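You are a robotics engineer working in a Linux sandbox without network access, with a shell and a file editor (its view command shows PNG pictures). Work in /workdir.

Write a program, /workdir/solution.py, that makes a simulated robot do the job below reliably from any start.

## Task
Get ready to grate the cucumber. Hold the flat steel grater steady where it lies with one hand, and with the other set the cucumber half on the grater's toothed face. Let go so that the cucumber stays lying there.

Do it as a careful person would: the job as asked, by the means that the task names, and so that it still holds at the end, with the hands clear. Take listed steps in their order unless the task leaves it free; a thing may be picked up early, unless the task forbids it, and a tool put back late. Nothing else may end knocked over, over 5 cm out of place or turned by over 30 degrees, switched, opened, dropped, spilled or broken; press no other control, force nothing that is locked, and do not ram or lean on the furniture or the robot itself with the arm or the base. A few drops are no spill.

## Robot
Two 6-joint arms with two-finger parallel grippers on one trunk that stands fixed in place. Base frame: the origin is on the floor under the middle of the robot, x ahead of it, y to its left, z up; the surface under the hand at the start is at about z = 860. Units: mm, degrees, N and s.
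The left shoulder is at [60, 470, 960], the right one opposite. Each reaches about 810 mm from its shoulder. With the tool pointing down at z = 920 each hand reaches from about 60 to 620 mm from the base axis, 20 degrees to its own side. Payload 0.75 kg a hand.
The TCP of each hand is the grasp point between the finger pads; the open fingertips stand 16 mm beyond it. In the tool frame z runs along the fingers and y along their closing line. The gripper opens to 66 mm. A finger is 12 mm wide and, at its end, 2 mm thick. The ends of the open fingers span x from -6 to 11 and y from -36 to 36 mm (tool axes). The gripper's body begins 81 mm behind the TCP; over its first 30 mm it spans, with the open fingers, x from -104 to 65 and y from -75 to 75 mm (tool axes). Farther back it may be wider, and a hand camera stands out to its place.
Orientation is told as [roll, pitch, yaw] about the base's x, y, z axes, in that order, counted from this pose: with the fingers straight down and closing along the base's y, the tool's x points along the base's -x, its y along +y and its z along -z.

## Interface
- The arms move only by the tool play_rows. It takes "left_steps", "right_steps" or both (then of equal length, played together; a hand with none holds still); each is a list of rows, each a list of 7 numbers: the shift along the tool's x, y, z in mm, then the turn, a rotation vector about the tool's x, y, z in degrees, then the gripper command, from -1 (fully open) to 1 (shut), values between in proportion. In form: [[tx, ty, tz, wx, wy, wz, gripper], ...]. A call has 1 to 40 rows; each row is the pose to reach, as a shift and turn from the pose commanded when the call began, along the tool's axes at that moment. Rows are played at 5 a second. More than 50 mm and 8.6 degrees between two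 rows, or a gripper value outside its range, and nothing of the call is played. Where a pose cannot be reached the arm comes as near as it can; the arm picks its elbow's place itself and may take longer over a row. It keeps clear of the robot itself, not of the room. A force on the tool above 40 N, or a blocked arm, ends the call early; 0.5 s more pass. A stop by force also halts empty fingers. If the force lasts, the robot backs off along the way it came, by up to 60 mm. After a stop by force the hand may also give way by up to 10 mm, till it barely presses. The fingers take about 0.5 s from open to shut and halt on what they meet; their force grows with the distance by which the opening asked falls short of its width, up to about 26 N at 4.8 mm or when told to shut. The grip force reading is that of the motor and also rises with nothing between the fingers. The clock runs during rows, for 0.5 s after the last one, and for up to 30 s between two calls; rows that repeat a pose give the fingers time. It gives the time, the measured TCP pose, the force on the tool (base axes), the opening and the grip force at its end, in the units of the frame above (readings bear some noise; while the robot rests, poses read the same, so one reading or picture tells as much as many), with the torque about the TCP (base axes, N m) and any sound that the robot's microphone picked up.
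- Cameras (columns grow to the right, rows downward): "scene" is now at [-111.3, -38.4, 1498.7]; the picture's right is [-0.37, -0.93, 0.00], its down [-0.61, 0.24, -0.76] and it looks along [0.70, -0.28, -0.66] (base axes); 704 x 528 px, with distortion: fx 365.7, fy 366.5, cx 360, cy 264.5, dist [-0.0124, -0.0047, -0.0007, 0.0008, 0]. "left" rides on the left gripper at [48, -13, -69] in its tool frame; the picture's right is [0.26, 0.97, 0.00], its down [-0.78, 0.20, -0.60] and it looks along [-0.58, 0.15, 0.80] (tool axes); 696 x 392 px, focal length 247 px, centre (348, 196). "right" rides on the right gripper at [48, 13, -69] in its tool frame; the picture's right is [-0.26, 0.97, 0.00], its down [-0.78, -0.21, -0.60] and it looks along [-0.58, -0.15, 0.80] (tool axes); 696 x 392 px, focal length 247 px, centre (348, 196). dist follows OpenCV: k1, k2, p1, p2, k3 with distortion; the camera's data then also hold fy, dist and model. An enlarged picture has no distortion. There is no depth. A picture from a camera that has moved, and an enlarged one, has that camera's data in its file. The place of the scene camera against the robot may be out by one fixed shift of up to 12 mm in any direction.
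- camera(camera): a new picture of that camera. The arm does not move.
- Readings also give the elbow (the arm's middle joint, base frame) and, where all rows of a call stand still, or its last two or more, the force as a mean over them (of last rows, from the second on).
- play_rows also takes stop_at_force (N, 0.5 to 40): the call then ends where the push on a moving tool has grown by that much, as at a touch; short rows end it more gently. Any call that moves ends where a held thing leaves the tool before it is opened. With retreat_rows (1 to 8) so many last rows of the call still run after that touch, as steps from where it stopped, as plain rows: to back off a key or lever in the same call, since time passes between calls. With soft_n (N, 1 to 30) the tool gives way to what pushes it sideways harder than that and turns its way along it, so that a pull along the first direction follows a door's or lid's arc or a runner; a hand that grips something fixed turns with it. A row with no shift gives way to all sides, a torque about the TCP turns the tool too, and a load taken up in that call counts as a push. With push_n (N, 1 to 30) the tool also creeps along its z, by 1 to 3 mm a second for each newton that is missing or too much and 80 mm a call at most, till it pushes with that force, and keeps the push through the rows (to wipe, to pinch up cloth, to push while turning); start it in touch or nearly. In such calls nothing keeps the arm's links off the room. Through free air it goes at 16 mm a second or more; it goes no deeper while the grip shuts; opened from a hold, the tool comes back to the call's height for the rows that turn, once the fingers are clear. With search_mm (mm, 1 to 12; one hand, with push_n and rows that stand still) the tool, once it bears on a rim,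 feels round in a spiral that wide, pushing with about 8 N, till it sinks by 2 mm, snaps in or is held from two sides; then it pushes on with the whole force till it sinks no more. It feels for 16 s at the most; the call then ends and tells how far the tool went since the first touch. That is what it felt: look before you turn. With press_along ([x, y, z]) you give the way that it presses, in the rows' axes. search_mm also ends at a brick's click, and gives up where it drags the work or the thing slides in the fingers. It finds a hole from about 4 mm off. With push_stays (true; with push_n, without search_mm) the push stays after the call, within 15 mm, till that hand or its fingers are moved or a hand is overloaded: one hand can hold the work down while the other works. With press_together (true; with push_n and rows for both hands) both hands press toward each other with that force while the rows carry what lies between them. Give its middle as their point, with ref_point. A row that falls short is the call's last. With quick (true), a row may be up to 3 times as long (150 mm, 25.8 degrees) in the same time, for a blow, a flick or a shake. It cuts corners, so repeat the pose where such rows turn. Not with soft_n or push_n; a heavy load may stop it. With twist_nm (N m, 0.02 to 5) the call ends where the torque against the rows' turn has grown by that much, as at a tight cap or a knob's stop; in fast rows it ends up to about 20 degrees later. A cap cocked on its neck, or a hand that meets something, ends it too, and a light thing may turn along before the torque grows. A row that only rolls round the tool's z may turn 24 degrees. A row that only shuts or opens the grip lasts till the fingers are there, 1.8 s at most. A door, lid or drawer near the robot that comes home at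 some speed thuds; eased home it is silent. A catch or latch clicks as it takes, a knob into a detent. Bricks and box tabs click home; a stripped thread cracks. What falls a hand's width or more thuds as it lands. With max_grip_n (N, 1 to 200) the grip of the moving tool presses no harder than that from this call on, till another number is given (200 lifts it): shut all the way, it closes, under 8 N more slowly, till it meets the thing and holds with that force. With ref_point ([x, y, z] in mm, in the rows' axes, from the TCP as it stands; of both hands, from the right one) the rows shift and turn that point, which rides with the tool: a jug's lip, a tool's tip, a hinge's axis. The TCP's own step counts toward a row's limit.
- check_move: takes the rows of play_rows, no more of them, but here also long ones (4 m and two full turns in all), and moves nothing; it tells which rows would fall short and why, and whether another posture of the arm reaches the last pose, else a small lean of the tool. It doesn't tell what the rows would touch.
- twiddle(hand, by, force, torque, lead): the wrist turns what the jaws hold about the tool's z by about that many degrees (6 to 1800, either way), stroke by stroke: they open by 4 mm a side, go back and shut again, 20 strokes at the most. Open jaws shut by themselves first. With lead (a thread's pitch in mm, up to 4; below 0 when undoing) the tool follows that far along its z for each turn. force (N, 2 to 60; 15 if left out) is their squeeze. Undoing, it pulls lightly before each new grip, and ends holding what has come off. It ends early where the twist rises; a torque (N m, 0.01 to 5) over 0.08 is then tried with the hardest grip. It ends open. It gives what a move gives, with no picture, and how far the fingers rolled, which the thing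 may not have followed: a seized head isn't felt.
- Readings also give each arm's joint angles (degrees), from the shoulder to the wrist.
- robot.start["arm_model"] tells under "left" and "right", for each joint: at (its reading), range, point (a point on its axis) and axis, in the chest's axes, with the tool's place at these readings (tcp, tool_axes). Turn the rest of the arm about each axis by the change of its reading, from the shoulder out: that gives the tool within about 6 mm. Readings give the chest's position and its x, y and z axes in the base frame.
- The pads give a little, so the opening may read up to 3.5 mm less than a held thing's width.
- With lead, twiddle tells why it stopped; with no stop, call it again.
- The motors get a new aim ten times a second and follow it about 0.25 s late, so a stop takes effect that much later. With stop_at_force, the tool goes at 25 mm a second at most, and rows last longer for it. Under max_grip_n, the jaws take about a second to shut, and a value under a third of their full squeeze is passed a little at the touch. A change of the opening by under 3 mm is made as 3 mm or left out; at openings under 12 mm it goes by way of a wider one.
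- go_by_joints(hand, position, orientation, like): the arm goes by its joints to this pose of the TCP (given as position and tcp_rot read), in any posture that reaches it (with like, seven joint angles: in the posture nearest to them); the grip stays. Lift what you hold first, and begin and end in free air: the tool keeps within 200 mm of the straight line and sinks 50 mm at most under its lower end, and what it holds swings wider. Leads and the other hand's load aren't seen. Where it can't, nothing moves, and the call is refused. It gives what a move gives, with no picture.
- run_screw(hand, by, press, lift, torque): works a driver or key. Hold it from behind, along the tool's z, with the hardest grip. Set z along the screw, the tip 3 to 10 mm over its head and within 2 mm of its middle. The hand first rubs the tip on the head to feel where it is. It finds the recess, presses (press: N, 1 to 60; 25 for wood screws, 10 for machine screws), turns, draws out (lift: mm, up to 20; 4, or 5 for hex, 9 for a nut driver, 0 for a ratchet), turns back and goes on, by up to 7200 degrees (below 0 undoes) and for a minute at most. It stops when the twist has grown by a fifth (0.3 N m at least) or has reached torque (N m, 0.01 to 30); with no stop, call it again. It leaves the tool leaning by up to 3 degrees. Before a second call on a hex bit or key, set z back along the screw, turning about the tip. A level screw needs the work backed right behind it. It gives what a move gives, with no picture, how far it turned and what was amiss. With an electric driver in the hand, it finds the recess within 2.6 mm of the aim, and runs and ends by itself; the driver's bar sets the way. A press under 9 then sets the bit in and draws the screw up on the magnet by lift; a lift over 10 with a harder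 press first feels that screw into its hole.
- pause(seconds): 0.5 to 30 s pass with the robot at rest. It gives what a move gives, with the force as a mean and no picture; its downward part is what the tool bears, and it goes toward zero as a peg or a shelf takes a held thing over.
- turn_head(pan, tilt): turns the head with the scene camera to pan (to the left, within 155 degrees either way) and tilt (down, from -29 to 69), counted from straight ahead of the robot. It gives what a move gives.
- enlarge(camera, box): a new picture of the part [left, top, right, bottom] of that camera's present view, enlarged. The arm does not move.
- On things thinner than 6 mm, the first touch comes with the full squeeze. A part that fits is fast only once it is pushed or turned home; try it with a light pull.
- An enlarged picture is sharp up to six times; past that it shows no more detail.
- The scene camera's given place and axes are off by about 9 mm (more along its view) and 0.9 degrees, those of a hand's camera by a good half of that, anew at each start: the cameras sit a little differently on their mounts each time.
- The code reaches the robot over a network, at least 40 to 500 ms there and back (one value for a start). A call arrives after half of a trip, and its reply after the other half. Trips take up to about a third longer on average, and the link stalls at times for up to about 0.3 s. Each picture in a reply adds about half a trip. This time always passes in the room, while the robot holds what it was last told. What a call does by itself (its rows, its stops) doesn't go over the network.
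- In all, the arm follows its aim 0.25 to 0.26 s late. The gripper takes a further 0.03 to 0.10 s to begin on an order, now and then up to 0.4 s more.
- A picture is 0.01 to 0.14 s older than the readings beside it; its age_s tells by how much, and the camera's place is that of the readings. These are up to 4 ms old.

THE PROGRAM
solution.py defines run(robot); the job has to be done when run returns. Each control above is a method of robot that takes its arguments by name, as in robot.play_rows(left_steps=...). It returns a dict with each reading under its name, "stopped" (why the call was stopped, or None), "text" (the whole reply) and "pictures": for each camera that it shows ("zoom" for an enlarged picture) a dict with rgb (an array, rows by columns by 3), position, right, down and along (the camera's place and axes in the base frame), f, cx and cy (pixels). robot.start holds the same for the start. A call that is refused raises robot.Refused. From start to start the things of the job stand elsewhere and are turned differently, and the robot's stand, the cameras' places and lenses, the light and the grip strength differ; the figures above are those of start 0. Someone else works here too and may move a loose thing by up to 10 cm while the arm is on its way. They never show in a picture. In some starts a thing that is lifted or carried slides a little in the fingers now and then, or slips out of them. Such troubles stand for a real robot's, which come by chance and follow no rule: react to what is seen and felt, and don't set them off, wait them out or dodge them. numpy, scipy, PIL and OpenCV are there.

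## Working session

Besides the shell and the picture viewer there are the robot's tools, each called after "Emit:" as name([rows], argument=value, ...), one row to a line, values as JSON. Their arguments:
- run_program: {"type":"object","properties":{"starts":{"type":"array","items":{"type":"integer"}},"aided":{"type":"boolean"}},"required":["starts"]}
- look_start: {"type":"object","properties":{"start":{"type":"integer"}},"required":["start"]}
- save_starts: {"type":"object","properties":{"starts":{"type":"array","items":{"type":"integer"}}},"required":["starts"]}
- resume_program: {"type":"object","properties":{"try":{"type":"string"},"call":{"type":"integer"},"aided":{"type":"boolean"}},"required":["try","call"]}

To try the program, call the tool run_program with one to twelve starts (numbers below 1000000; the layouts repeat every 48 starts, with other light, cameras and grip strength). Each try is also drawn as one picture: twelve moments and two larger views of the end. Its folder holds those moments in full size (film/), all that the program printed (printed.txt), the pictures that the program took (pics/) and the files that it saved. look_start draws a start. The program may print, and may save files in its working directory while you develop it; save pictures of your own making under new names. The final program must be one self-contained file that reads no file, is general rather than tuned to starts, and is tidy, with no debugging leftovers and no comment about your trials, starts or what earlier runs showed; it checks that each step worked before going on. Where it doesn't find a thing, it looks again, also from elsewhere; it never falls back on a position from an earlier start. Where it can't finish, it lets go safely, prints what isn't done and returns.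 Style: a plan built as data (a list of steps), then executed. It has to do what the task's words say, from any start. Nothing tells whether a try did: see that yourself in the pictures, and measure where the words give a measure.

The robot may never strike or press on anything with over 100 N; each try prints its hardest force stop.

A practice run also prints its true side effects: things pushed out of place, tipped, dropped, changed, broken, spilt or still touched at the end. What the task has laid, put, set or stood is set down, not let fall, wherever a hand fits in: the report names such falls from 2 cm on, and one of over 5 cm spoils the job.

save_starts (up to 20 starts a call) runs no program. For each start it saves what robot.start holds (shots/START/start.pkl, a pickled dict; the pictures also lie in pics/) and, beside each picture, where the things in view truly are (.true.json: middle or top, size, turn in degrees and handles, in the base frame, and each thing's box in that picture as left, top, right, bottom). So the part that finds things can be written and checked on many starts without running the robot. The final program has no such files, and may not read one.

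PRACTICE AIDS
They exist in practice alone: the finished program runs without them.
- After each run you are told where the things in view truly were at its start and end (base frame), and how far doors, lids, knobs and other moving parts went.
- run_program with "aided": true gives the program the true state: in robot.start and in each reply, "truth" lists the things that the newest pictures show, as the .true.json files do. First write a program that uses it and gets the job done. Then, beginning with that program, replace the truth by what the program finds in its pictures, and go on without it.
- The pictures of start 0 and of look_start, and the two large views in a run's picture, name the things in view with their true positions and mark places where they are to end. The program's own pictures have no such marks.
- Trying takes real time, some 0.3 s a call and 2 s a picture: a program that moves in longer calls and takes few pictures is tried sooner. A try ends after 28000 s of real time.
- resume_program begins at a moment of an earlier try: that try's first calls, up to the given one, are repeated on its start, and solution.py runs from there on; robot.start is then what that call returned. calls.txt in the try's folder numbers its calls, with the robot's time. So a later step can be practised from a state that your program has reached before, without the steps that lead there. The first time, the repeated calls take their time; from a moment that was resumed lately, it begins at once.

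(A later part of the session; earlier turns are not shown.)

View /workdir/dev/v.png

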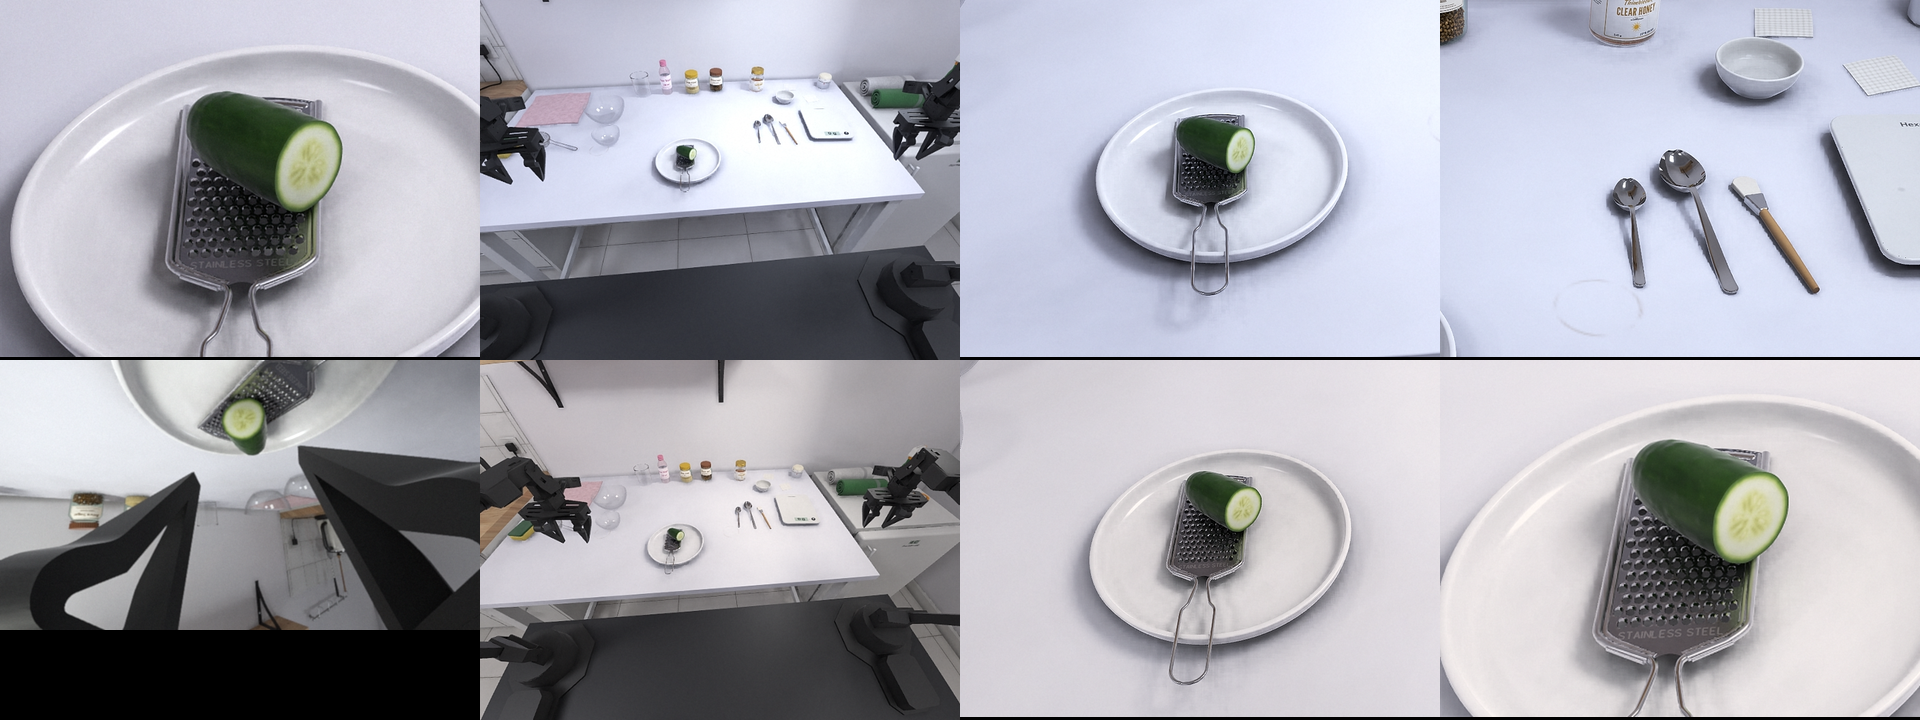

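```bash
cd /workdir/dev; cat parts/a_geometry.py parts/b_vision.py
```

```text
"""Hold the grater by its handle with the left hand and lay the cucumber half on its face with the right."""
from collections import namedtuple
from itertools import product

import cv2
import numpy as np
from scipy.optimize import least_squares
from scipy.spatial.transform import Rotation


class Failed(Exception):
    """A step did not work out."""


def need(condition, complaint):
    if not condition:
        raise Failed(complaint)


# ---------------------------------------------------------------- geometry (mm and degrees, frames as 4 x 4)

UP = np.array([0.0, 0.0, 1.0])
FINGERS_DOWN = np.diag([-1.0, 1.0, -1.0])


def turn(vector):
    return cv2.Rodrigues(np.radians(np.asarray(vector, float)))[0]


def turn_of(matrix):
    return Rotation.from_matrix(matrix).as_rotvec(degrees=True)


def pose(position, axes=np.eye(3)):
    frame = np.eye(4)
    frame[:3, :3], frame[:3, 3] = axes, position
    return frame


def shifted(frame, shift):
    return pose(frame[:3, 3] + shift, frame[:3, :3])


def apply(frame, points):
    return np.asarray(points, float) @ frame[:3, :3].T + frame[:3, 3]


def within(frame, points):
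    return (np.asarray(points, float) - frame[:3, 3]) @ frame[:3, :3]


def apart(first, second):
    """Distance and angle between two frames."""
    return (np.linalg.norm(second[:3, 3] - first[:3, 3]),
            np.linalg.norm(turn_of(first[:3, :3].T @ second[:3, :3])))


def between(first, second, mm, degrees):
    """Frames on the straight way from the first to the second, in steps no longer than given."""
    distance, angle = apart(first, second)
    count = int(max(distance / mm, angle / degrees)) + 1
    shift, spin = second[:3, 3] - first[:3, 3], turn_of(second[:3, :3] @ first[:3, :3].T)
    return [pose(first[:3, 3] + share * shift, turn(share * spin) @ first[:3, :3])
            for share in np.arange(1, count + 1) / count]


def lying(position, yaw, dip=0.0):
    return pose(position, turn([0, 0, yaw]) @ turn([0, dip, 0]))


def yaw_of(frame):
    return np.degrees(np.arctan2(frame[1, 0], frame[0, 0]))


def tool_axes(heading=0.0, pitch=0.0):
    """Fingers down, then leaned toward the heading by the pitch."""
    return turn([0, 0, heading]) @ turn([0, -pitch, 0]) @ FINGERS_DOWN


def drawn_back(tool, rise, along=0.0, back=0.0):
    """A tool pose raised, drawn back along its fingers and moved back against its heading."""
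    return shifted(tool, rise * UP - along * tool[:3, 2] - back * np.cross(tool[:3, 1], UP))


def directions(degrees):
    return np.stack([np.cos(np.radians(degrees)), np.sin(np.radians(degrees))], -1)


def ring(radius, step):
    angles = np.arange(0, 360, step)
    return np.c_[radius * directions(angles), np.zeros(len(angles))]


def grid(*axes):
    return np.stack(np.meshgrid(*axes), -1).reshape(-1, len(axes)).astype(float)


# ---------------------------------------------------------------- shapes of the things

TABLE = 860.0
PLATE_RADIUS, PLATE_RIM, PLATE_FLOOR = 111.5, 22.0, 5.0

# The grater's x runs from the handle to the far end, which rests on the plate's floor.
GRATER_HEIGHT, GRATER_DIP = TABLE + 18, 4.6
WIRE = np.array([(-109.5 - 13.6 * c, 13.6 * s) for c, s in directions(np.arange(0, 91, 15))]
                + [(-50, 13.6), (-40, 8.2), (-19, 4.2)])
RAIL = np.array([(-12, 10), (-2, 25), (4, 29.5), (9, 30.3), (118, 30.3)])
FAR_END = np.array([(119, 24), (121.3, 12), (122, 0)])
HANDLE_WIDTH = 30.0
FACE_MIDDLE, FACE_REACH = np.array([60.0, 0.0, 0.0]), np.array([42.0, 20.0])

# The cucumber's x runs from its tip to the cut end.
CUCUMBER_RADIUS, CUCUMBER_DIP, CUCUMBER_BALANCE = 19.0, -3.0, 4.0
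PROFILE = [(35.6, 19.7), (20, 19.9), (5, 19.2), (-8, 17.8), (-16, 16.4), (-23, 14.5), (-28, 12), (-32, 8.4),
           (-34.5, 4.1), (-35.7, 0)]
CUCUMBER = np.array([(x, *(radius * way)) for x, radius in PROFILE for way in directions(np.arange(0, 360, 15))])


# ---------------------------------------------------------------- pictures

FINGERTIP = np.array([[10.2, 0.0, 14.5], [0.5, 0.0, 14.5]])
FULL_OPENING = 66.0


class View:
    """A picture without distortion and the place of its camera.

    A hand's camera may lean by some degrees about the TCP (the pivot); the fits allow for that.
    """

    def __init__(self, picture):
        self.rgb = np.ascontiguousarray(picture["rgb"])
        self.focal = np.array([picture["f"], picture.get("fy", picture["f"])], float)
        self.centre = np.array([picture["cx"], picture["cy"]], float) - 0.5
        if picture.get("dist") is not None:
            lens = np.eye(3)
            lens[[0, 1], [0, 1]], lens[:2, 2] = self.focal, self.centre
            self.rgb = cv2.undistort(self.rgb, lens, np.array(picture["dist"], float))
        axes = np.array([picture["right"], picture["down"], picture["along"]], float).T
        self.frame = pose(picture["position"], Rotation.from_matrix(axes).as_matrix())
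        self.size = np.array(self.rgb.shape[1::-1])
        self.pivot, self.wobble = None, 0.1

    def project(self, points):
        local = within(self.frame, points)
        return self.centre + self.focal * local[..., :2] / np.maximum(local[..., 2:], 5.0)

    def onto(self, pixel, height):
        """The point at this height that a pixel looks at."""
        ray = self.frame[:3, :3] @ np.r_[(pixel - self.centre) / self.focal, 1]
        return self.frame[:3, 3] + ray * (height - self.frame[2, 3]) / min(ray[2], -1e-3)

    def pixel_size(self, points):
        return np.linalg.norm(points - self.frame[:3, 3], axis=-1) / self.focal[0]

    def levelled(self, points, leans):
        """Where points truly lie, if the camera leans by these rotation vectors."""
        if self.pivot is None:
            return points
        return self.pivot + Rotation.from_rotvec(-np.asarray(leans), degrees=True).apply(points - self.pivot)

    def grey(self):
        grey = self.rgb.astype(np.float32).mean(2)
        return grey / np.percentile(grey, 85)

    def green(self):
        """Mask of what is green once the colour cast is taken out."""
        image = cv2.GaussianBlur(self.rgb.astype(np.float32), (0, 0), 0.8)
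        grey = image.mean(2)
        pale = (image.max(2) < 250) & (grey > 0.45 * np.percentile(grey, 90))
        white = np.median(image[pale] / grey[pale, None], 0) if pale.sum() > 500 else np.ones(3)
        red, green, blue = np.moveaxis(image / white, 2, 0)
        return ((green - blue) / (green + 20) > 0.13) & (green > red + 1)


class Detail:
    """A picture's slopes, where it is not covered by the robot or the cucumber, and where it is busy."""

    def __init__(self, view):
        smooth = cv2.GaussianBlur(view.grey(), (0, 0), 0.8)
        self.slopes = [cv2.Sobel(smooth, cv2.CV_32F, *order, scale=0.125) for order in ((1, 0), (0, 1))]
        busy = np.clip((np.hypot(*self.slopes) - 0.012) / 0.03, 0, 1)
        body = ((smooth < 0.36) & (cv2.blur(busy, (3, 3)) < 0.25)) | view.green()
        cover = cv2.morphologyEx(body.astype(np.uint8), cv2.MORPH_OPEN, np.ones((7, 7)))
        self.open = 1 - cv2.dilate(cover, np.ones((13, 13))).astype(np.float32)
        self.busy = busy * self.open

    def slope(self, pixels, ways):
        return sum(lookup(slope, pixels) * ways[..., k] for k, slope in enumerate(self.slopes))


def lookup(image, pixels):
    return cv2.remap(image, np.ascontiguousarray(pixels, np.float32), None, cv2.INTER_LINEAR)


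def normals(tangents):
    return tangents[:, ::-1] * [1, -1] / np.maximum(np.linalg.norm(tangents, axis=1, keepdims=True), 1e-6)


def seen_as(state, dip):
    """The frame of a lying thing as a leaning camera sees it. A state is x, y, z, two leans and the yaw."""
    return pose(state[:3], turn([*state[3:5], 0]) @ turn([0, 0, state[5]]) @ turn([0, dip, 0]))


def mount_shift(view):
    """How far a hand's camera (placed in tool axes) sits off its given place, judged by the open fingertips."""
    grey = cv2.GaussianBlur(view.rgb.max(2), (0, 0), 0.7)
    tips = []
    for side in (-1, 1):
        corners = FINGERTIP + [0, side * FULL_OPENING / 2, 0]
        middle = view.project(corners).mean(0).astype(int)
        (left, top), (right, bottom) = np.maximum(middle - 75, 0), middle + 75
        patch = grey[top:bottom, left:right]
        dark, bright = np.percentile(patch, [4, 80])
        if bright - dark < 50:
            return None
        mask = (patch < (dark + bright) / 2).astype(np.uint8)
        _, labels, stats, _ = cv2.connectedComponentsWithStats(cv2.morphologyEx(mask, cv2.MORPH_OPEN, np.ones((2, 2))))
        pixels = np.argwhere(labels == 1 + np.argmax(stats[1:, cv2.CC_STAT_AREA]))[:, ::-1] + [left, top]
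        ways = directions(np.arange(-70, 6, 7.5)) * [-side, 1]
        tips.append((corners, ways, (pixels @ ways.T).max(0)))

    def misfit(shift):
        return np.concatenate([(view.project(corners - shift) @ ways.T).max(0) - reach
                               for corners, ways, reach in tips])

    fit = least_squares(misfit, np.zeros(3))
    return fit.x if np.abs(fit.fun).max() < 2.5 and np.linalg.norm(fit.x) < 35 else None


# ---------------------------------------------------------------- finding the grater and its plate

def along_line(line, spacing):
    """Points on a line of the grater and on its mirror image, and the line's direction at each."""
    points, ways = [], []
    for first, second in zip(line, line[1:]):
        length = np.linalg.norm(second - first)
        count = max(1, round(length / spacing))
        for k, side in product(range(count), (1, -1)):
            points.append(np.r_[(first + (k + 0.5) / count * (second - first)) * [1, side], 0])
            ways.append(np.r_[(second - first) / length * [side, 1], 0])
    return np.array(points), np.array(ways)


def grater_edges():
    """Points, directions, signed half widths and plain margins of the wire's and the sheet's edges."""
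    parts = []
    for line, radius, margin in ((WIRE, 1.4, 0), (WIRE, -1.4, 0), (RAIL, 2.5, 6), (FAR_END, 2.2, 6)):
        points, ways = along_line(line, 4.0)
        parts.append((points, ways, np.full(len(points), radius), np.full(len(points), margin)))
    return [np.concatenate(column) for column in zip(*parts)]


def grater_probes():
    """Points where the grater looks busy (weight above 0) and points just beside it (below 0)."""
    wire, wire_ways = along_line(WIRE[:-2], 6.0)
    rail, rail_ways = along_line(np.vstack([RAIL, FAR_END]), 8.0)
    across, outward = np.cross(UP, wire_ways), np.cross(UP, rail_ways)
    sheet = grid(np.arange(14, 115, 14), np.arange(-20, 21, 10), [0])
    groups = [(wire, 1.0), (wire + 7 * across, -0.5), (wire - 7 * across, -0.5),
              (rail - outward, 1.0), (rail + 9 * outward, -1.3), (sheet, 0.6)]
    return np.vstack([g[0] for g in groups]), np.concatenate([np.full(len(g[0]), g[1]) for g in groups])


def dark_patches(view):
    """Places on the table that look like the grater's sheet, dark amid bright, the likeliest first."""
    grey = np.where(view.green(), np.float32(1), view.grey())
    spots = grid(np.arange(280, 750, 6), np.arange(-350, 450, 6), [GRATER_HEIGHT])
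    inner = lookup(grey, view.project(spots[:, None] + np.vstack([ring(10, 60), ring(22, 30)])))
    outer = lookup(grey, view.project(spots[:, None] + ring(80, 15)))
    scores = np.percentile(outer, 30, axis=1) - np.percentile(inner, 70, axis=1)
    found = []
    while len(found) < 4 and scores.max() > 0.1:
        found.append(spots[np.argmax(scores)])
        scores[np.linalg.norm(spots - found[-1], axis=1) < 90] = 0
    return found


def search_grater(view, detail, guesses):
    """The state that covers the picture's detail best, improved from the guesses by random steps that shrink."""
    probes, weights = grater_probes()
    random = np.random.default_rng(1)
    states = np.c_[guesses[:, :3], np.zeros((len(guesses), 2)), guesses[:, 3]]
    middle = guesses[:, :3].mean(0)
    sight = (middle - view.frame[:3, 3]) / np.linalg.norm(middle - view.frame[:3, 3])
    stride = np.array([0.8, 0.8, 0.8 * view.wobble, 0.5 * view.wobble, 0.3 * view.wobble, 0.4])
    for size in (8, 6, 5, 4, 3, 2.5, 2, 1.5, 1.2, 1):
        field = cv2.GaussianBlur(detail.busy - 0.15 * detail.open, (0, 0), max(0.45 * size / view.pixel_size(middle), 1))
        leans = np.c_[states[:, 3:5], np.zeros(len(states))]
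        spins = Rotation.from_rotvec(leans, degrees=True) * Rotation.from_euler("z", states[:, 5:], degrees=True)
        axes = spins.as_matrix() @ turn([0, GRATER_DIP, 0])
        pixels = view.project(probes @ axes.transpose(0, 2, 1) + states[:, None, :3])
        height = view.levelled(states[:, :3], leans)[:, 2] - GRATER_HEIGHT
        scores = lookup(field, pixels) @ weights - 0.3 * ((height / 7) ** 2 + ((leans / 4) ** 2).sum(1))
        best = states[np.argsort(-scores)[:50]]
        steps = random.normal(size=(len(best), 30, 6)) * stride
        steps[..., :3] += random.normal(size=(len(best), 30, 1)) * view.wobble * sight
        steps[:, 0] = 0
        states = (best[:, None] + 0.8 * size * steps).reshape(-1, 6)
    return best[0]


def fit_grater(view, detail, state):
    """Draw the grater's outline onto the picture's edges. Gives the state, and the count and share that match."""
    points, ways, radii, margins = grater_edges()
    across, rows = np.linspace(-1, 1, 21), np.arange(len(points))
    for span in (5.0, 3.0, 2.0, 1.5):
        frame = seen_as(state, GRATER_DIP)
        middle, pixel = view.project(apply(frame, points)), view.pixel_size(apply(frame, points))
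        normal = normals(view.project(apply(frame, points + ways)) - middle) * np.sign(radii)[:, None]
        offsets = (np.abs(radii) / pixel)[:, None] + across * np.maximum(span / pixel, 2.0)[:, None]
        beyond = np.linspace(3, np.maximum(5, margins / pixel), 4)[..., None]
        here, *outside = [np.abs(detail.slope(middle[:, None] + (offsets + more)[..., None] * normal[:, None],
                                              normal[:, None])) for more in (0, *beyond)]
        edge = (np.minimum(here, 0.08) + 0.2 * here - np.minimum(np.max(outside, 0), 0.08)) * (1 - 0.3 * across ** 2)
        best = np.argmax(edge, 1)
        found = middle + offsets[rows, best][:, None] * normal
        visible = lookup(detail.open, found[None])[0] > 0.99
        good = visible & (edge[rows, best] > 0.018)
        if good.sum() < 12:
            return state, 0, 0.0

        def misfit(trial):
            spots = apply(seen_as(trial, GRATER_DIP), points[good])
            off = ((view.project(spots) - found[good]) * normal[good]).sum(1) + np.abs(radii[good]) / view.pixel_size(spots)
            height = view.levelled(trial[:3], [*trial[3:5], 0])[2] - GRATER_HEIGHT
            return np.r_[off / np.maximum(1.0, 0.6 / pixel[good]), np.tile(np.r_[height / 7, trial[3:5] / 4] / view.wobble, 8)]

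        fit = least_squares(misfit, state, loss="soft_l1", max_nfev=15)
        state = fit.x
    matched = (np.abs(fit.fun[:good.sum()]) < 1.3).sum()
    return state, matched, matched / visible.sum()


def locate_grater(view, guesses):
    """The grater's state in a picture, from rows of x, y, z and yaw to begin with. None if it isn't there."""
    detail = Detail(view)
    state, matched, share = fit_grater(view, detail, search_grater(view, detail, guesses))
    return state if matched >= 45 and share > 0.55 else None


def scattered(frame, spread):
    """Guesses around a frame."""
    noise = np.random.default_rng(2).normal(size=(4000, 4))
    return np.r_[frame[:3, 3], yaw_of(frame)] + noise * [spread, spread, 6, 2 + spread / 8]


def locate_plate(view, near):
    """The middle of the plate, by the edge of its rim."""
    detail, span, rim = Detail(view), np.arange(-100, 101, 2), ring(PLATE_RADIUS, 4)
    middles = grid(near[0] + span, near[1] + span, [TABLE + PLATE_RIM - 2])
    pixels = view.project(middles[:, None] + rim)
    normal = normals(np.gradient(view.project(near + rim), axis=0))
    across, along = detail.slope(pixels, normal), detail.slope(pixels, normals(normal))
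    scores = np.clip((np.maximum(across, -0.3 * across) - 2 * np.abs(along)) / 0.01, 0, 1).mean(1)
    return middles[np.argmax(scores)]


# ---------------------------------------------------------------- finding the cucumber

def green_patches(view):
    """The outlines of a picture's green patches, the largest first."""
    mask = cv2.morphologyEx(view.green().astype(np.uint8), cv2.MORPH_OPEN, np.ones((2, 2)), anchor=(0, 0))
    mask = cv2.morphologyEx(mask, cv2.MORPH_CLOSE, np.ones((3, 3)))
    outlines, _ = cv2.findContours(mask, cv2.RETR_EXTERNAL, cv2.CHAIN_APPROX_NONE)
    outlines = [outline for outline in outlines if cv2.contourArea(outline) > 25]
    return [outline[:, 0].astype(float) for outline in sorted(outlines, key=lambda o: -cv2.contourArea(cv2.convexHull(o)))]


def fit_cucumber(view, outline, guess, yaw_spread):
    """Fit the cucumber's silhouette to an outline. Gives the misfit in mm and the cucumber's frame."""
    ways = directions(np.arange(0, 360, 7.5))
    extent = outline @ ways.T
    ends = outline[np.argmax(extent, 0)]
    inside = np.all((ends > 1) & (ends < view.size - 2), 1)
    pixel = view.pixel_size(guess[:3, 3])
    unit = max(pixel, 0.6)
    start = np.r_[guess[:3, 3], yaw_of(guess)]

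    def misfit(state):
        off = (view.project(apply(lying(state[:3], state[3], CUCUMBER_DIP), CUCUMBER)) @ ways.T).max(0) - extent.max(0) - 0.3
        # Gloss and the picture's border can only take away from the green patch.
        off = np.where(off < 0, off, 0.7 * off * inside) * pixel / unit
        return np.r_[off, np.tile((state - start)[2:] / [7 * view.wobble, yaw_spread], 4)]

    fit = least_squares(misfit, start, loss="soft_l1", max_nfev=25)
    error = np.sqrt(2 * fit.cost / max(inside.sum(), 1)) * unit
    return error if inside.mean() > 0.4 else np.inf, lying(fit.x[:3], fit.x[3])


def locate_cucumber(view, height, tolerance):
    """The cucumber's frame, wherever a picture shows it lying at about this height, or None."""
    fits = []
    for outline in green_patches(view)[:4]:
        middle = view.onto((outline.min(0) + outline.max(0)) / 2, height)
        if 20 < np.ptp(outline, axis=0).max() * view.pixel_size(middle) < 140:
            fits += [fit_cucumber(view, outline, lying(middle, yaw), 500) for yaw in range(0, 360, 45)]
    error, frame = min(fits, key=lambda fit: fit[0], default=(np.inf, None))
    return frame if error < tolerance else None


def follow_cucumber(view, expected):
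    """The cucumber's frame, if a picture shows it about where it is expected, or None."""
    fits = [fit_cucumber(view, outline, expected, 8) for outline in green_patches(view)[:2]]
    fits = [(error, frame) for error, frame in fits if error < 2.0 and apart(frame, expected)[0] < 80]
    return min(fits, key=lambda fit: fit[0])[1] if fits else None


def on_face(grater, cucumber, allowance=0.0):
    off = within(grater, apply(cucumber, [CUCUMBER_BALANCE, 0, 0])) - FACE_MIDDLE
    return np.all(np.abs(off[:2]) < FACE_REACH + allowance)


def bare_spots(view, plate):
    """Places to the right of the plate where the cucumber could lie with nothing else around it."""
    spots = np.array([(*(plate[:2] + radius * way), TABLE + CUCUMBER_RADIUS)
                      for radius in (195, 250) for way in directions([-100, -85, -115])])
    around = np.vstack([ring(radius, 10) for radius in (15, 30, 45, 60)]) - CUCUMBER_RADIUS * UP
    grey = lookup(cv2.GaussianBlur(view.grey(), (0, 0), 0.8), view.project(spots[:, None] + around))
    return spots[grey.min(1) > 0.75 * grey.max(1)]
```

```bash
cd /workdir/dev; cat parts/c_arm.py parts/d_planning.py
```

```text
# ---------------------------------------------------------------- the arms

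# Balls (x, y, z, radius in tool axes) that enclose the fingers, the gripper's body, the camera and the wrist.
HAND_BALLS = np.array([(4, -28, -10, 20), (4, 28, -10, 20), (0, -42, -55, 24), (0, 42, -55, 24),
                       (0, -48, -96, 30), (0, 0, -96, 35), (0, 48, -96, 30), (55, 0, -80, 28),
                       (-45, 0, -100, 25), (-83, 0, -100, 28), (0, 0, -145, 38), (0, 0, -200, 42)], float)
WRIST_LENGTH, WRIST_REACH, LEAST_ELBOW = 200.0, 590.0, 37.0


class Arm:
    """One arm with its gripper and camera. Commands lead the soft joints by what their friction holds back."""

    def __init__(self, robot, side):
        self.robot, self.side = robot, side
        model, chest = robot.start["arm_model"][side], np.array(robot.start["chest position"], float)
        self.used = [k for k, axis in enumerate(model["axis"]) if np.linalg.norm(axis) > 0.5]
        self.zero, self.limits, points, axes = (np.array(model[key], float)[self.used]
                                                for key in ("at", "range", "point", "axis"))
        self.points, self.axes = points + chest, axes / np.linalg.norm(axes, axis=1, keepdims=True)
        self.home = pose(model["tcp"] + chest, Rotation.from_matrix(np.array(model["tool_axes"]).T).as_matrix())
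        self.shoulder = self.points[1]
        self.leads = {1: np.array([0.15, 0.55, 0.35, 0.3, 0.35, 0.3]), -1: -np.array([0.15, 1.8, 0.6, 0.3, 0.35, 0.3])}
        self.grip = -1.0
        self.read(robot.start)
        self.command = self.pose
        self.backdrop = View(robot.start["pictures"][side])
        self.backdrop.frame = np.linalg.inv(self.pose) @ self.backdrop.frame
        self.camera_shift = None

    def read(self, reply):
        angles = Rotation.from_euler("xyz", reply[self.side + "_tcp_rot"], degrees=True)
        self.pose = pose(reply[self.side + "_position"], angles.as_matrix() @ FINGERS_DOWN)
        self.joints = self.solve(self.pose, np.array(reply[self.side + "_joint angles"], float)[self.used])[0]
        self.gap = reply[self.side + "_finger_gap"]

    def forward(self, joints):
        """The tool's pose, and each joint's axis and a point on it."""
        frame, lines = np.eye(4), []
        for axis, point, angle in zip(self.axes, self.points, joints - self.zero):
            lines.append((frame[:3, :3] @ axis, apply(frame, point)))
            spin = turn(axis * angle)
            frame = frame @ pose(point - spin @ point, spin)
        return frame @ self.home, np.array(lines)

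    def solve(self, target, joints):
        """The joint angles for a pose, next to the given ones, and whether they reach it."""
        for _ in range(40):
            frame, lines = self.forward(joints)
            spin = cv2.Rodrigues(target[:3, :3] @ frame[:3, :3].T)[0].ravel()
            miss = np.r_[target[:3, 3] - frame[:3, 3], WRIST_LENGTH * spin]
            if np.linalg.norm(miss) < 0.03:
                break
            slopes = np.c_[np.cross(lines[:, 0], frame[:3, 3] - lines[:, 1]), WRIST_LENGTH * lines[:, 0]]
            step = np.degrees(np.linalg.solve(slopes @ slopes.T + 4 * np.eye(6), slopes @ miss))
            joints = np.clip(joints + step * min(1, 20 / np.abs(step).max()), *self.limits.T)
        return joints, np.linalg.norm(miss) < 0.5

    def route(self, joints, targets, step):
        """The joint angles on straight ways through the targets, or None where the arm can't follow."""
        track, last = [joints], self.forward(joints)[0]
        for target in targets:
            for frame in between(last, target, step, step / 4):
                joints, reached = self.solve(frame, joints)
                if not reached:
                    return None
                track.append(joints)
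            last = target
        return np.array(track)

    def stretch(self, tool):
        """How far the wrist lies from the shoulder at this pose of the tool."""
        return np.linalg.norm(tool[:3, 3] - WRIST_LENGTH * tool[:3, 2] - self.shoulder)

    def balls(self, joints):
        """Middles and radii of balls that enclose the hand and the forearm."""
        tool, lines = self.forward(joints)
        forearm = np.linspace(lines[2, 1], apply(tool, HAND_BALLS[-1, :3]), 6)
        return np.vstack([apply(tool, HAND_BALLS[:, :3]), forearm]), np.r_[HAND_BALLS[:, 3], [38] * len(forearm)]

    def play(self, commands, rest=2):
        """Play these commands as they are. Tells whether the arm went through all of them."""
        path = [self.command]
        for command in commands:
            path += between(path[-1], command, 45, 8)
        path = path[1:] + [path[-1]] * rest
        for first in range(0, len(path), 40):
            steps = [np.linalg.inv(self.command) @ frame for frame in path[first:first + 40]]
            rows = [np.r_[step[:3, 3], turn_of(step[:3, :3]), self.grip].tolist() for step in steps]
            reply = self.robot.play_rows(**{self.side + "_steps": rows})
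            self.read(reply)
            if reply["stopped"] or "out of reach" in reply["text"]:
                self.command = self.pose
                return False
            self.command = self.command @ steps[-1]
        return True

    def follow(self, track):
        """Go through these joint angles, and learn how far the joints trail their commands."""
        lead = self.solve(self.command, self.joints)[0] - self.joints
        turned_at, way, commands = track[0], np.zeros(6), []
        for joints in track[1:]:
            moved = np.abs(joints - turned_at) > 0.12
            way, turned_at = np.where(moved, np.sign(joints - turned_at), way), np.where(moved, joints, turned_at)
            wanted = np.where(way > 0, self.leads[1], np.where(way < 0, self.leads[-1], lead))
            lead = np.where((len(track) < 4) & (way * lead > way * wanted), lead, wanted)
            commands.append(self.forward(joints + lead)[0])
        if not self.play(commands):
            return False
        trail = self.solve(self.command, self.joints)[0] - self.joints
        for k in np.nonzero(way * (self.joints - track[0]) > 0.3)[0]:
            self.leads[way[k]][k] += 0.6 * (trail[k] - self.leads[way[k]][k])
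        return True

    def move(self, target, step=25.0):
        """Go straight to a pose, by so many mm a row. Friction alone can stop a call, so a stop is tried again."""
        for _ in range(3):
            track = self.route(self.joints, [target], step)
            need(track is not None, f"the {self.side} arm can't reach its aim")
            if self.follow(track):
                return
        raise Failed(f"the {self.side} arm is held up")

    def settle(self, target, step=8.0, tolerance=2.0):
        for _ in range(3):
            if apart(self.pose, target)[0] > tolerance:
                self.move(target, step)

    def sink(self, mm):
        """Lower the command by the shoulder alone, so that no other joint turns back. Gives the way truly made."""
        before, joints = self.pose[2, 3], self.solve(self.command, self.joints)[0]
        joints[1] += np.degrees(mm / np.linalg.norm((self.pose[:3, 3] - self.shoulder)[:2]))
        need(self.play([self.forward(joints)[0]]), f"the {self.side} arm is held up")
        return before - self.pose[2, 3]

    def relax(self):
        """Command the middle of the joints' play, where the arm neither creeps nor presses."""
        self.play([self.forward(self.joints + (self.leads[1] + self.leads[-1]) / 2)[0]])

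    def open_to(self, gap, rest=4):
        self.grip = float(np.clip(1 - 2 * gap / FULL_OPENING, -1, 1))
        self.play([], rest)

    def look(self):
        view = View(self.robot.camera(camera=self.side)["pictures"][self.side])
        self.pose = view.frame @ np.linalg.inv(self.backdrop.frame)
        self.joints = self.solve(self.pose, self.joints)[0]
        view.frame = shifted(view.frame, self.pose[:3, :3] @ self.camera_shift)
        view.pivot, view.wobble = self.pose[:3, 3], 1.0
        return view

    def add_backdrop(self):
        """Keep each pixel's brightest value: that leaves the dark fingers on a bright ground."""
        picture = self.robot.camera(camera=self.side)["pictures"][self.side]
        self.backdrop.rgb = np.maximum(self.backdrop.rgb, View(picture).rgb)


# ---------------------------------------------------------------- choosing how to take and lay the cucumber

PARKED = {"left": pose([300, 380, 1080], tool_axes()), "right": pose([290, -480, 1080], tool_axes())}
GRIP_ABOVE_AXIS, CARRY_HEIGHT = 8.5, 44.0
FIRST_LOOK = (30, 55, 25)
LOW_CORNERS = np.vstack([grid([44, 66], [-2, 26], [-67, -89]), grid([-20, 20], [-75, 75], [-81]),
                         grid([-35, 35], [-40, 0, 40], [-81])])

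Grasp = namedtuple("Grasp", "cost tool opening")
Transfer = namedtuple("Transfer", "cost hold grasp place")


def holds():
    """Ways to hold the cucumber across its width, as a cost and the tool's pose in the cucumber's frame."""
    choices = []
    for heading, pitch, x in product((0, 180), (15, 22, 29, 35, 41, 46, 51), (4, -4, 11, 18)):
        cost = abs(pitch - 25) / 8 + max(pitch - 42, 0) / 4 + abs(x - CUCUMBER_BALANCE) / 7 + (x < 0)
        choices.append((cost, pose([x, 0, GRIP_ABOVE_AXIS], tool_axes(heading, pitch))))
    return sorted(choices, key=lambda choice: choice[0])


def lifted(tool):
    return drawn_back(tool, CARRY_HEIGHT, 0, 6)


def over(place):
    return drawn_back(place, CARRY_HEIGHT - 14, 0, 6)


def survey_pose(place):
    return drawn_back(place, 25, 65, 45)


class Planner:
    """Knows the room that the plate, the grater and the left arm take up, and what the right arm can reach."""

    def __init__(self, arm, other, plate, grater):
        self.arm, self.plate, self.grater = arm, plate, grater
        self.other = other.balls(other.joints)
        self.parked = arm.solve(PARKED[arm.side], arm.joints)[0]

    def ground(self, points, margin=0.0):
        """The height of what lies under these points, each thing widened by the margin."""
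        radii = [PLATE_RADIUS - 22 - margin, PLATE_RADIUS - 7 - margin, PLATE_RADIUS + margin, PLATE_RADIUS + margin + 1]
        height = TABLE + np.interp(np.linalg.norm(points[:, :2] - self.plate[:2], axis=1), radii,
                                   [PLATE_FLOOR, PLATE_RIM, PLATE_RIM, 0])
        x, y, _ = within(self.grater, points).T
        on_grater = (np.abs(x) < 125 + margin) & (np.abs(y) < np.where(x > -12, 33, 15) + margin)
        return np.where(on_grater, np.maximum(height, GRATER_HEIGHT - x * np.tan(np.radians(GRATER_DIP))), height)

    def room(self, tool, opening):
        """The height that is to spare under the fingers and under the rest of the hand, whichever is less."""
        fingers = [(x, side * (opening / 2 + out), z) for side in (-1, 1) for x, out, z in
                   ((0, 0, 16), (11, 0, 16), (11, 3, 16), (0, 3, 16), (13, 9, 0), (-3, 9, 0), (15, 15, -16))]
        fingers, body = apply(tool, fingers), apply(tool, LOW_CORNERS)
        return min((fingers[:, 2] - self.ground(fingers, 4)).min(),
                   (body[:, 2] - np.maximum(self.ground(body, 10), TABLE + 10)).min() - 10)

    def track(self, joints, targets):
        """The joint angles through the targets, if the arm gets there at ease and clear of the other arm."""
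        if max(map(self.arm.stretch, targets)) > WRIST_REACH:
            return None
        track = self.arm.route(joints, targets, 60)
        if track is None or track[:, 2].min() < LEAST_ELBOW or np.abs(np.diff(track, axis=0)).max() > 40:
            return None
        if (track < self.arm.limits[:, 0] + 5).any() or (track > self.arm.limits[:, 1] - 5).any():
            return None
        return track if min(map(self.clearance, track)) > 12 else None

    def clearance(self, joints):
        (middles, radii), (other_middles, other_radii) = self.arm.balls(joints), self.other
        return (np.linalg.norm(middles[:, None] - other_middles, axis=2) - radii[:, None] - other_radii).min()

    def strain(self, tool):
        return max(self.arm.stretch(tool) - (WRIST_REACH - 20), 0) / 10

    def grasp(self, cucumber, hold):
        """The best grasp for this hold and the joint angles there, or None."""
        choices = []
        for roll, opening in product((0, -10, 10), (58, 50)):
            tool = cucumber @ pose([0, 0, 0], turn([roll, 0, 0])) @ hold
            room = self.room(tool, opening)
            if room > 1.5:
                choices.append(Grasp(abs(roll) / 4 + (58 - opening) / 4 + max(6 - room, 0) / 3 + self.strain(tool), tool, opening))
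        for grasp in sorted(choices, key=lambda choice: choice.cost):
            track = self.track(self.parked, [drawn_back(grasp.tool, *FIRST_LOOK), grasp.tool, lifted(grasp.tool)])
            if track is not None:
                return grasp, track[-1]
        return None

    def on_face(self):
        """Ways for the cucumber to lie on the grater's face, as a cost and its frame."""
        choices = []
        for x, y, yaw, tip in product((0, -10, -20), (0, -5), range(-175, 180, 10), (0, -6, 6)):
            frame = self.grater @ lying(FACE_MIDDLE + [x, y, CUCUMBER_RADIUS], yaw, tip) @ pose([-CUCUMBER_BALANCE, 0, 0])
            across = abs((yaw + 90) % 180 - 90)
            choices.append((abs(x) / 8 + abs(y) / 3 + abs(tip) / 3 + across / 25, frame))
        return choices

    def on_table(self, spots):
        """Ways for the cucumber to lie at these spots, along the arm."""
        choices = []
        for (k, spot), skew in product(enumerate(spots), (0, -20, 20, 180, 160, 200)):
            x, y = (self.grater[:3, 3] - self.arm.shoulder)[:2]
            choices.append((k + abs((skew + 90) % 180 - 90) / 20, lying(spot, np.degrees(np.arctan2(y, x)) + skew)))
        return choices

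    def place(self, joints, hold, seats):
        """The cheapest of the seats that the arm reaches with this hold, as a cost and the tool's pose, or None."""
        tools = [(cost, seat @ hold) for cost, seat in seats]
        tools = [(cost + self.strain(tool), tool) for cost, tool in tools if self.arm.stretch(tool) < WRIST_REACH]
        tools = [(cost, tool) for cost, tool in sorted(tools, key=lambda choice: choice[0]) if self.room(tool, 50) > 1.5]
        for cost, tool in tools[:25]:
            if self.track(joints, [over(tool), tool, survey_pose(tool)]) is not None:
                return cost, tool
        return None

    def transfer(self, cucumber, seats):
        """The best way to take the cucumber from where it lies to one of the seats, or None."""
        best = None
        for cost, hold in holds():
            if best and cost >= best.cost:
                break
            grasp, joints = self.grasp(cucumber, hold) or (None, None)
            place = grasp and self.place(joints, hold, seats)
            if place and (not best or cost + grasp.cost + place[0] < best.cost):
                best = Transfer(cost + grasp.cost + place[0], hold, grasp, place[1])
        return best
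```

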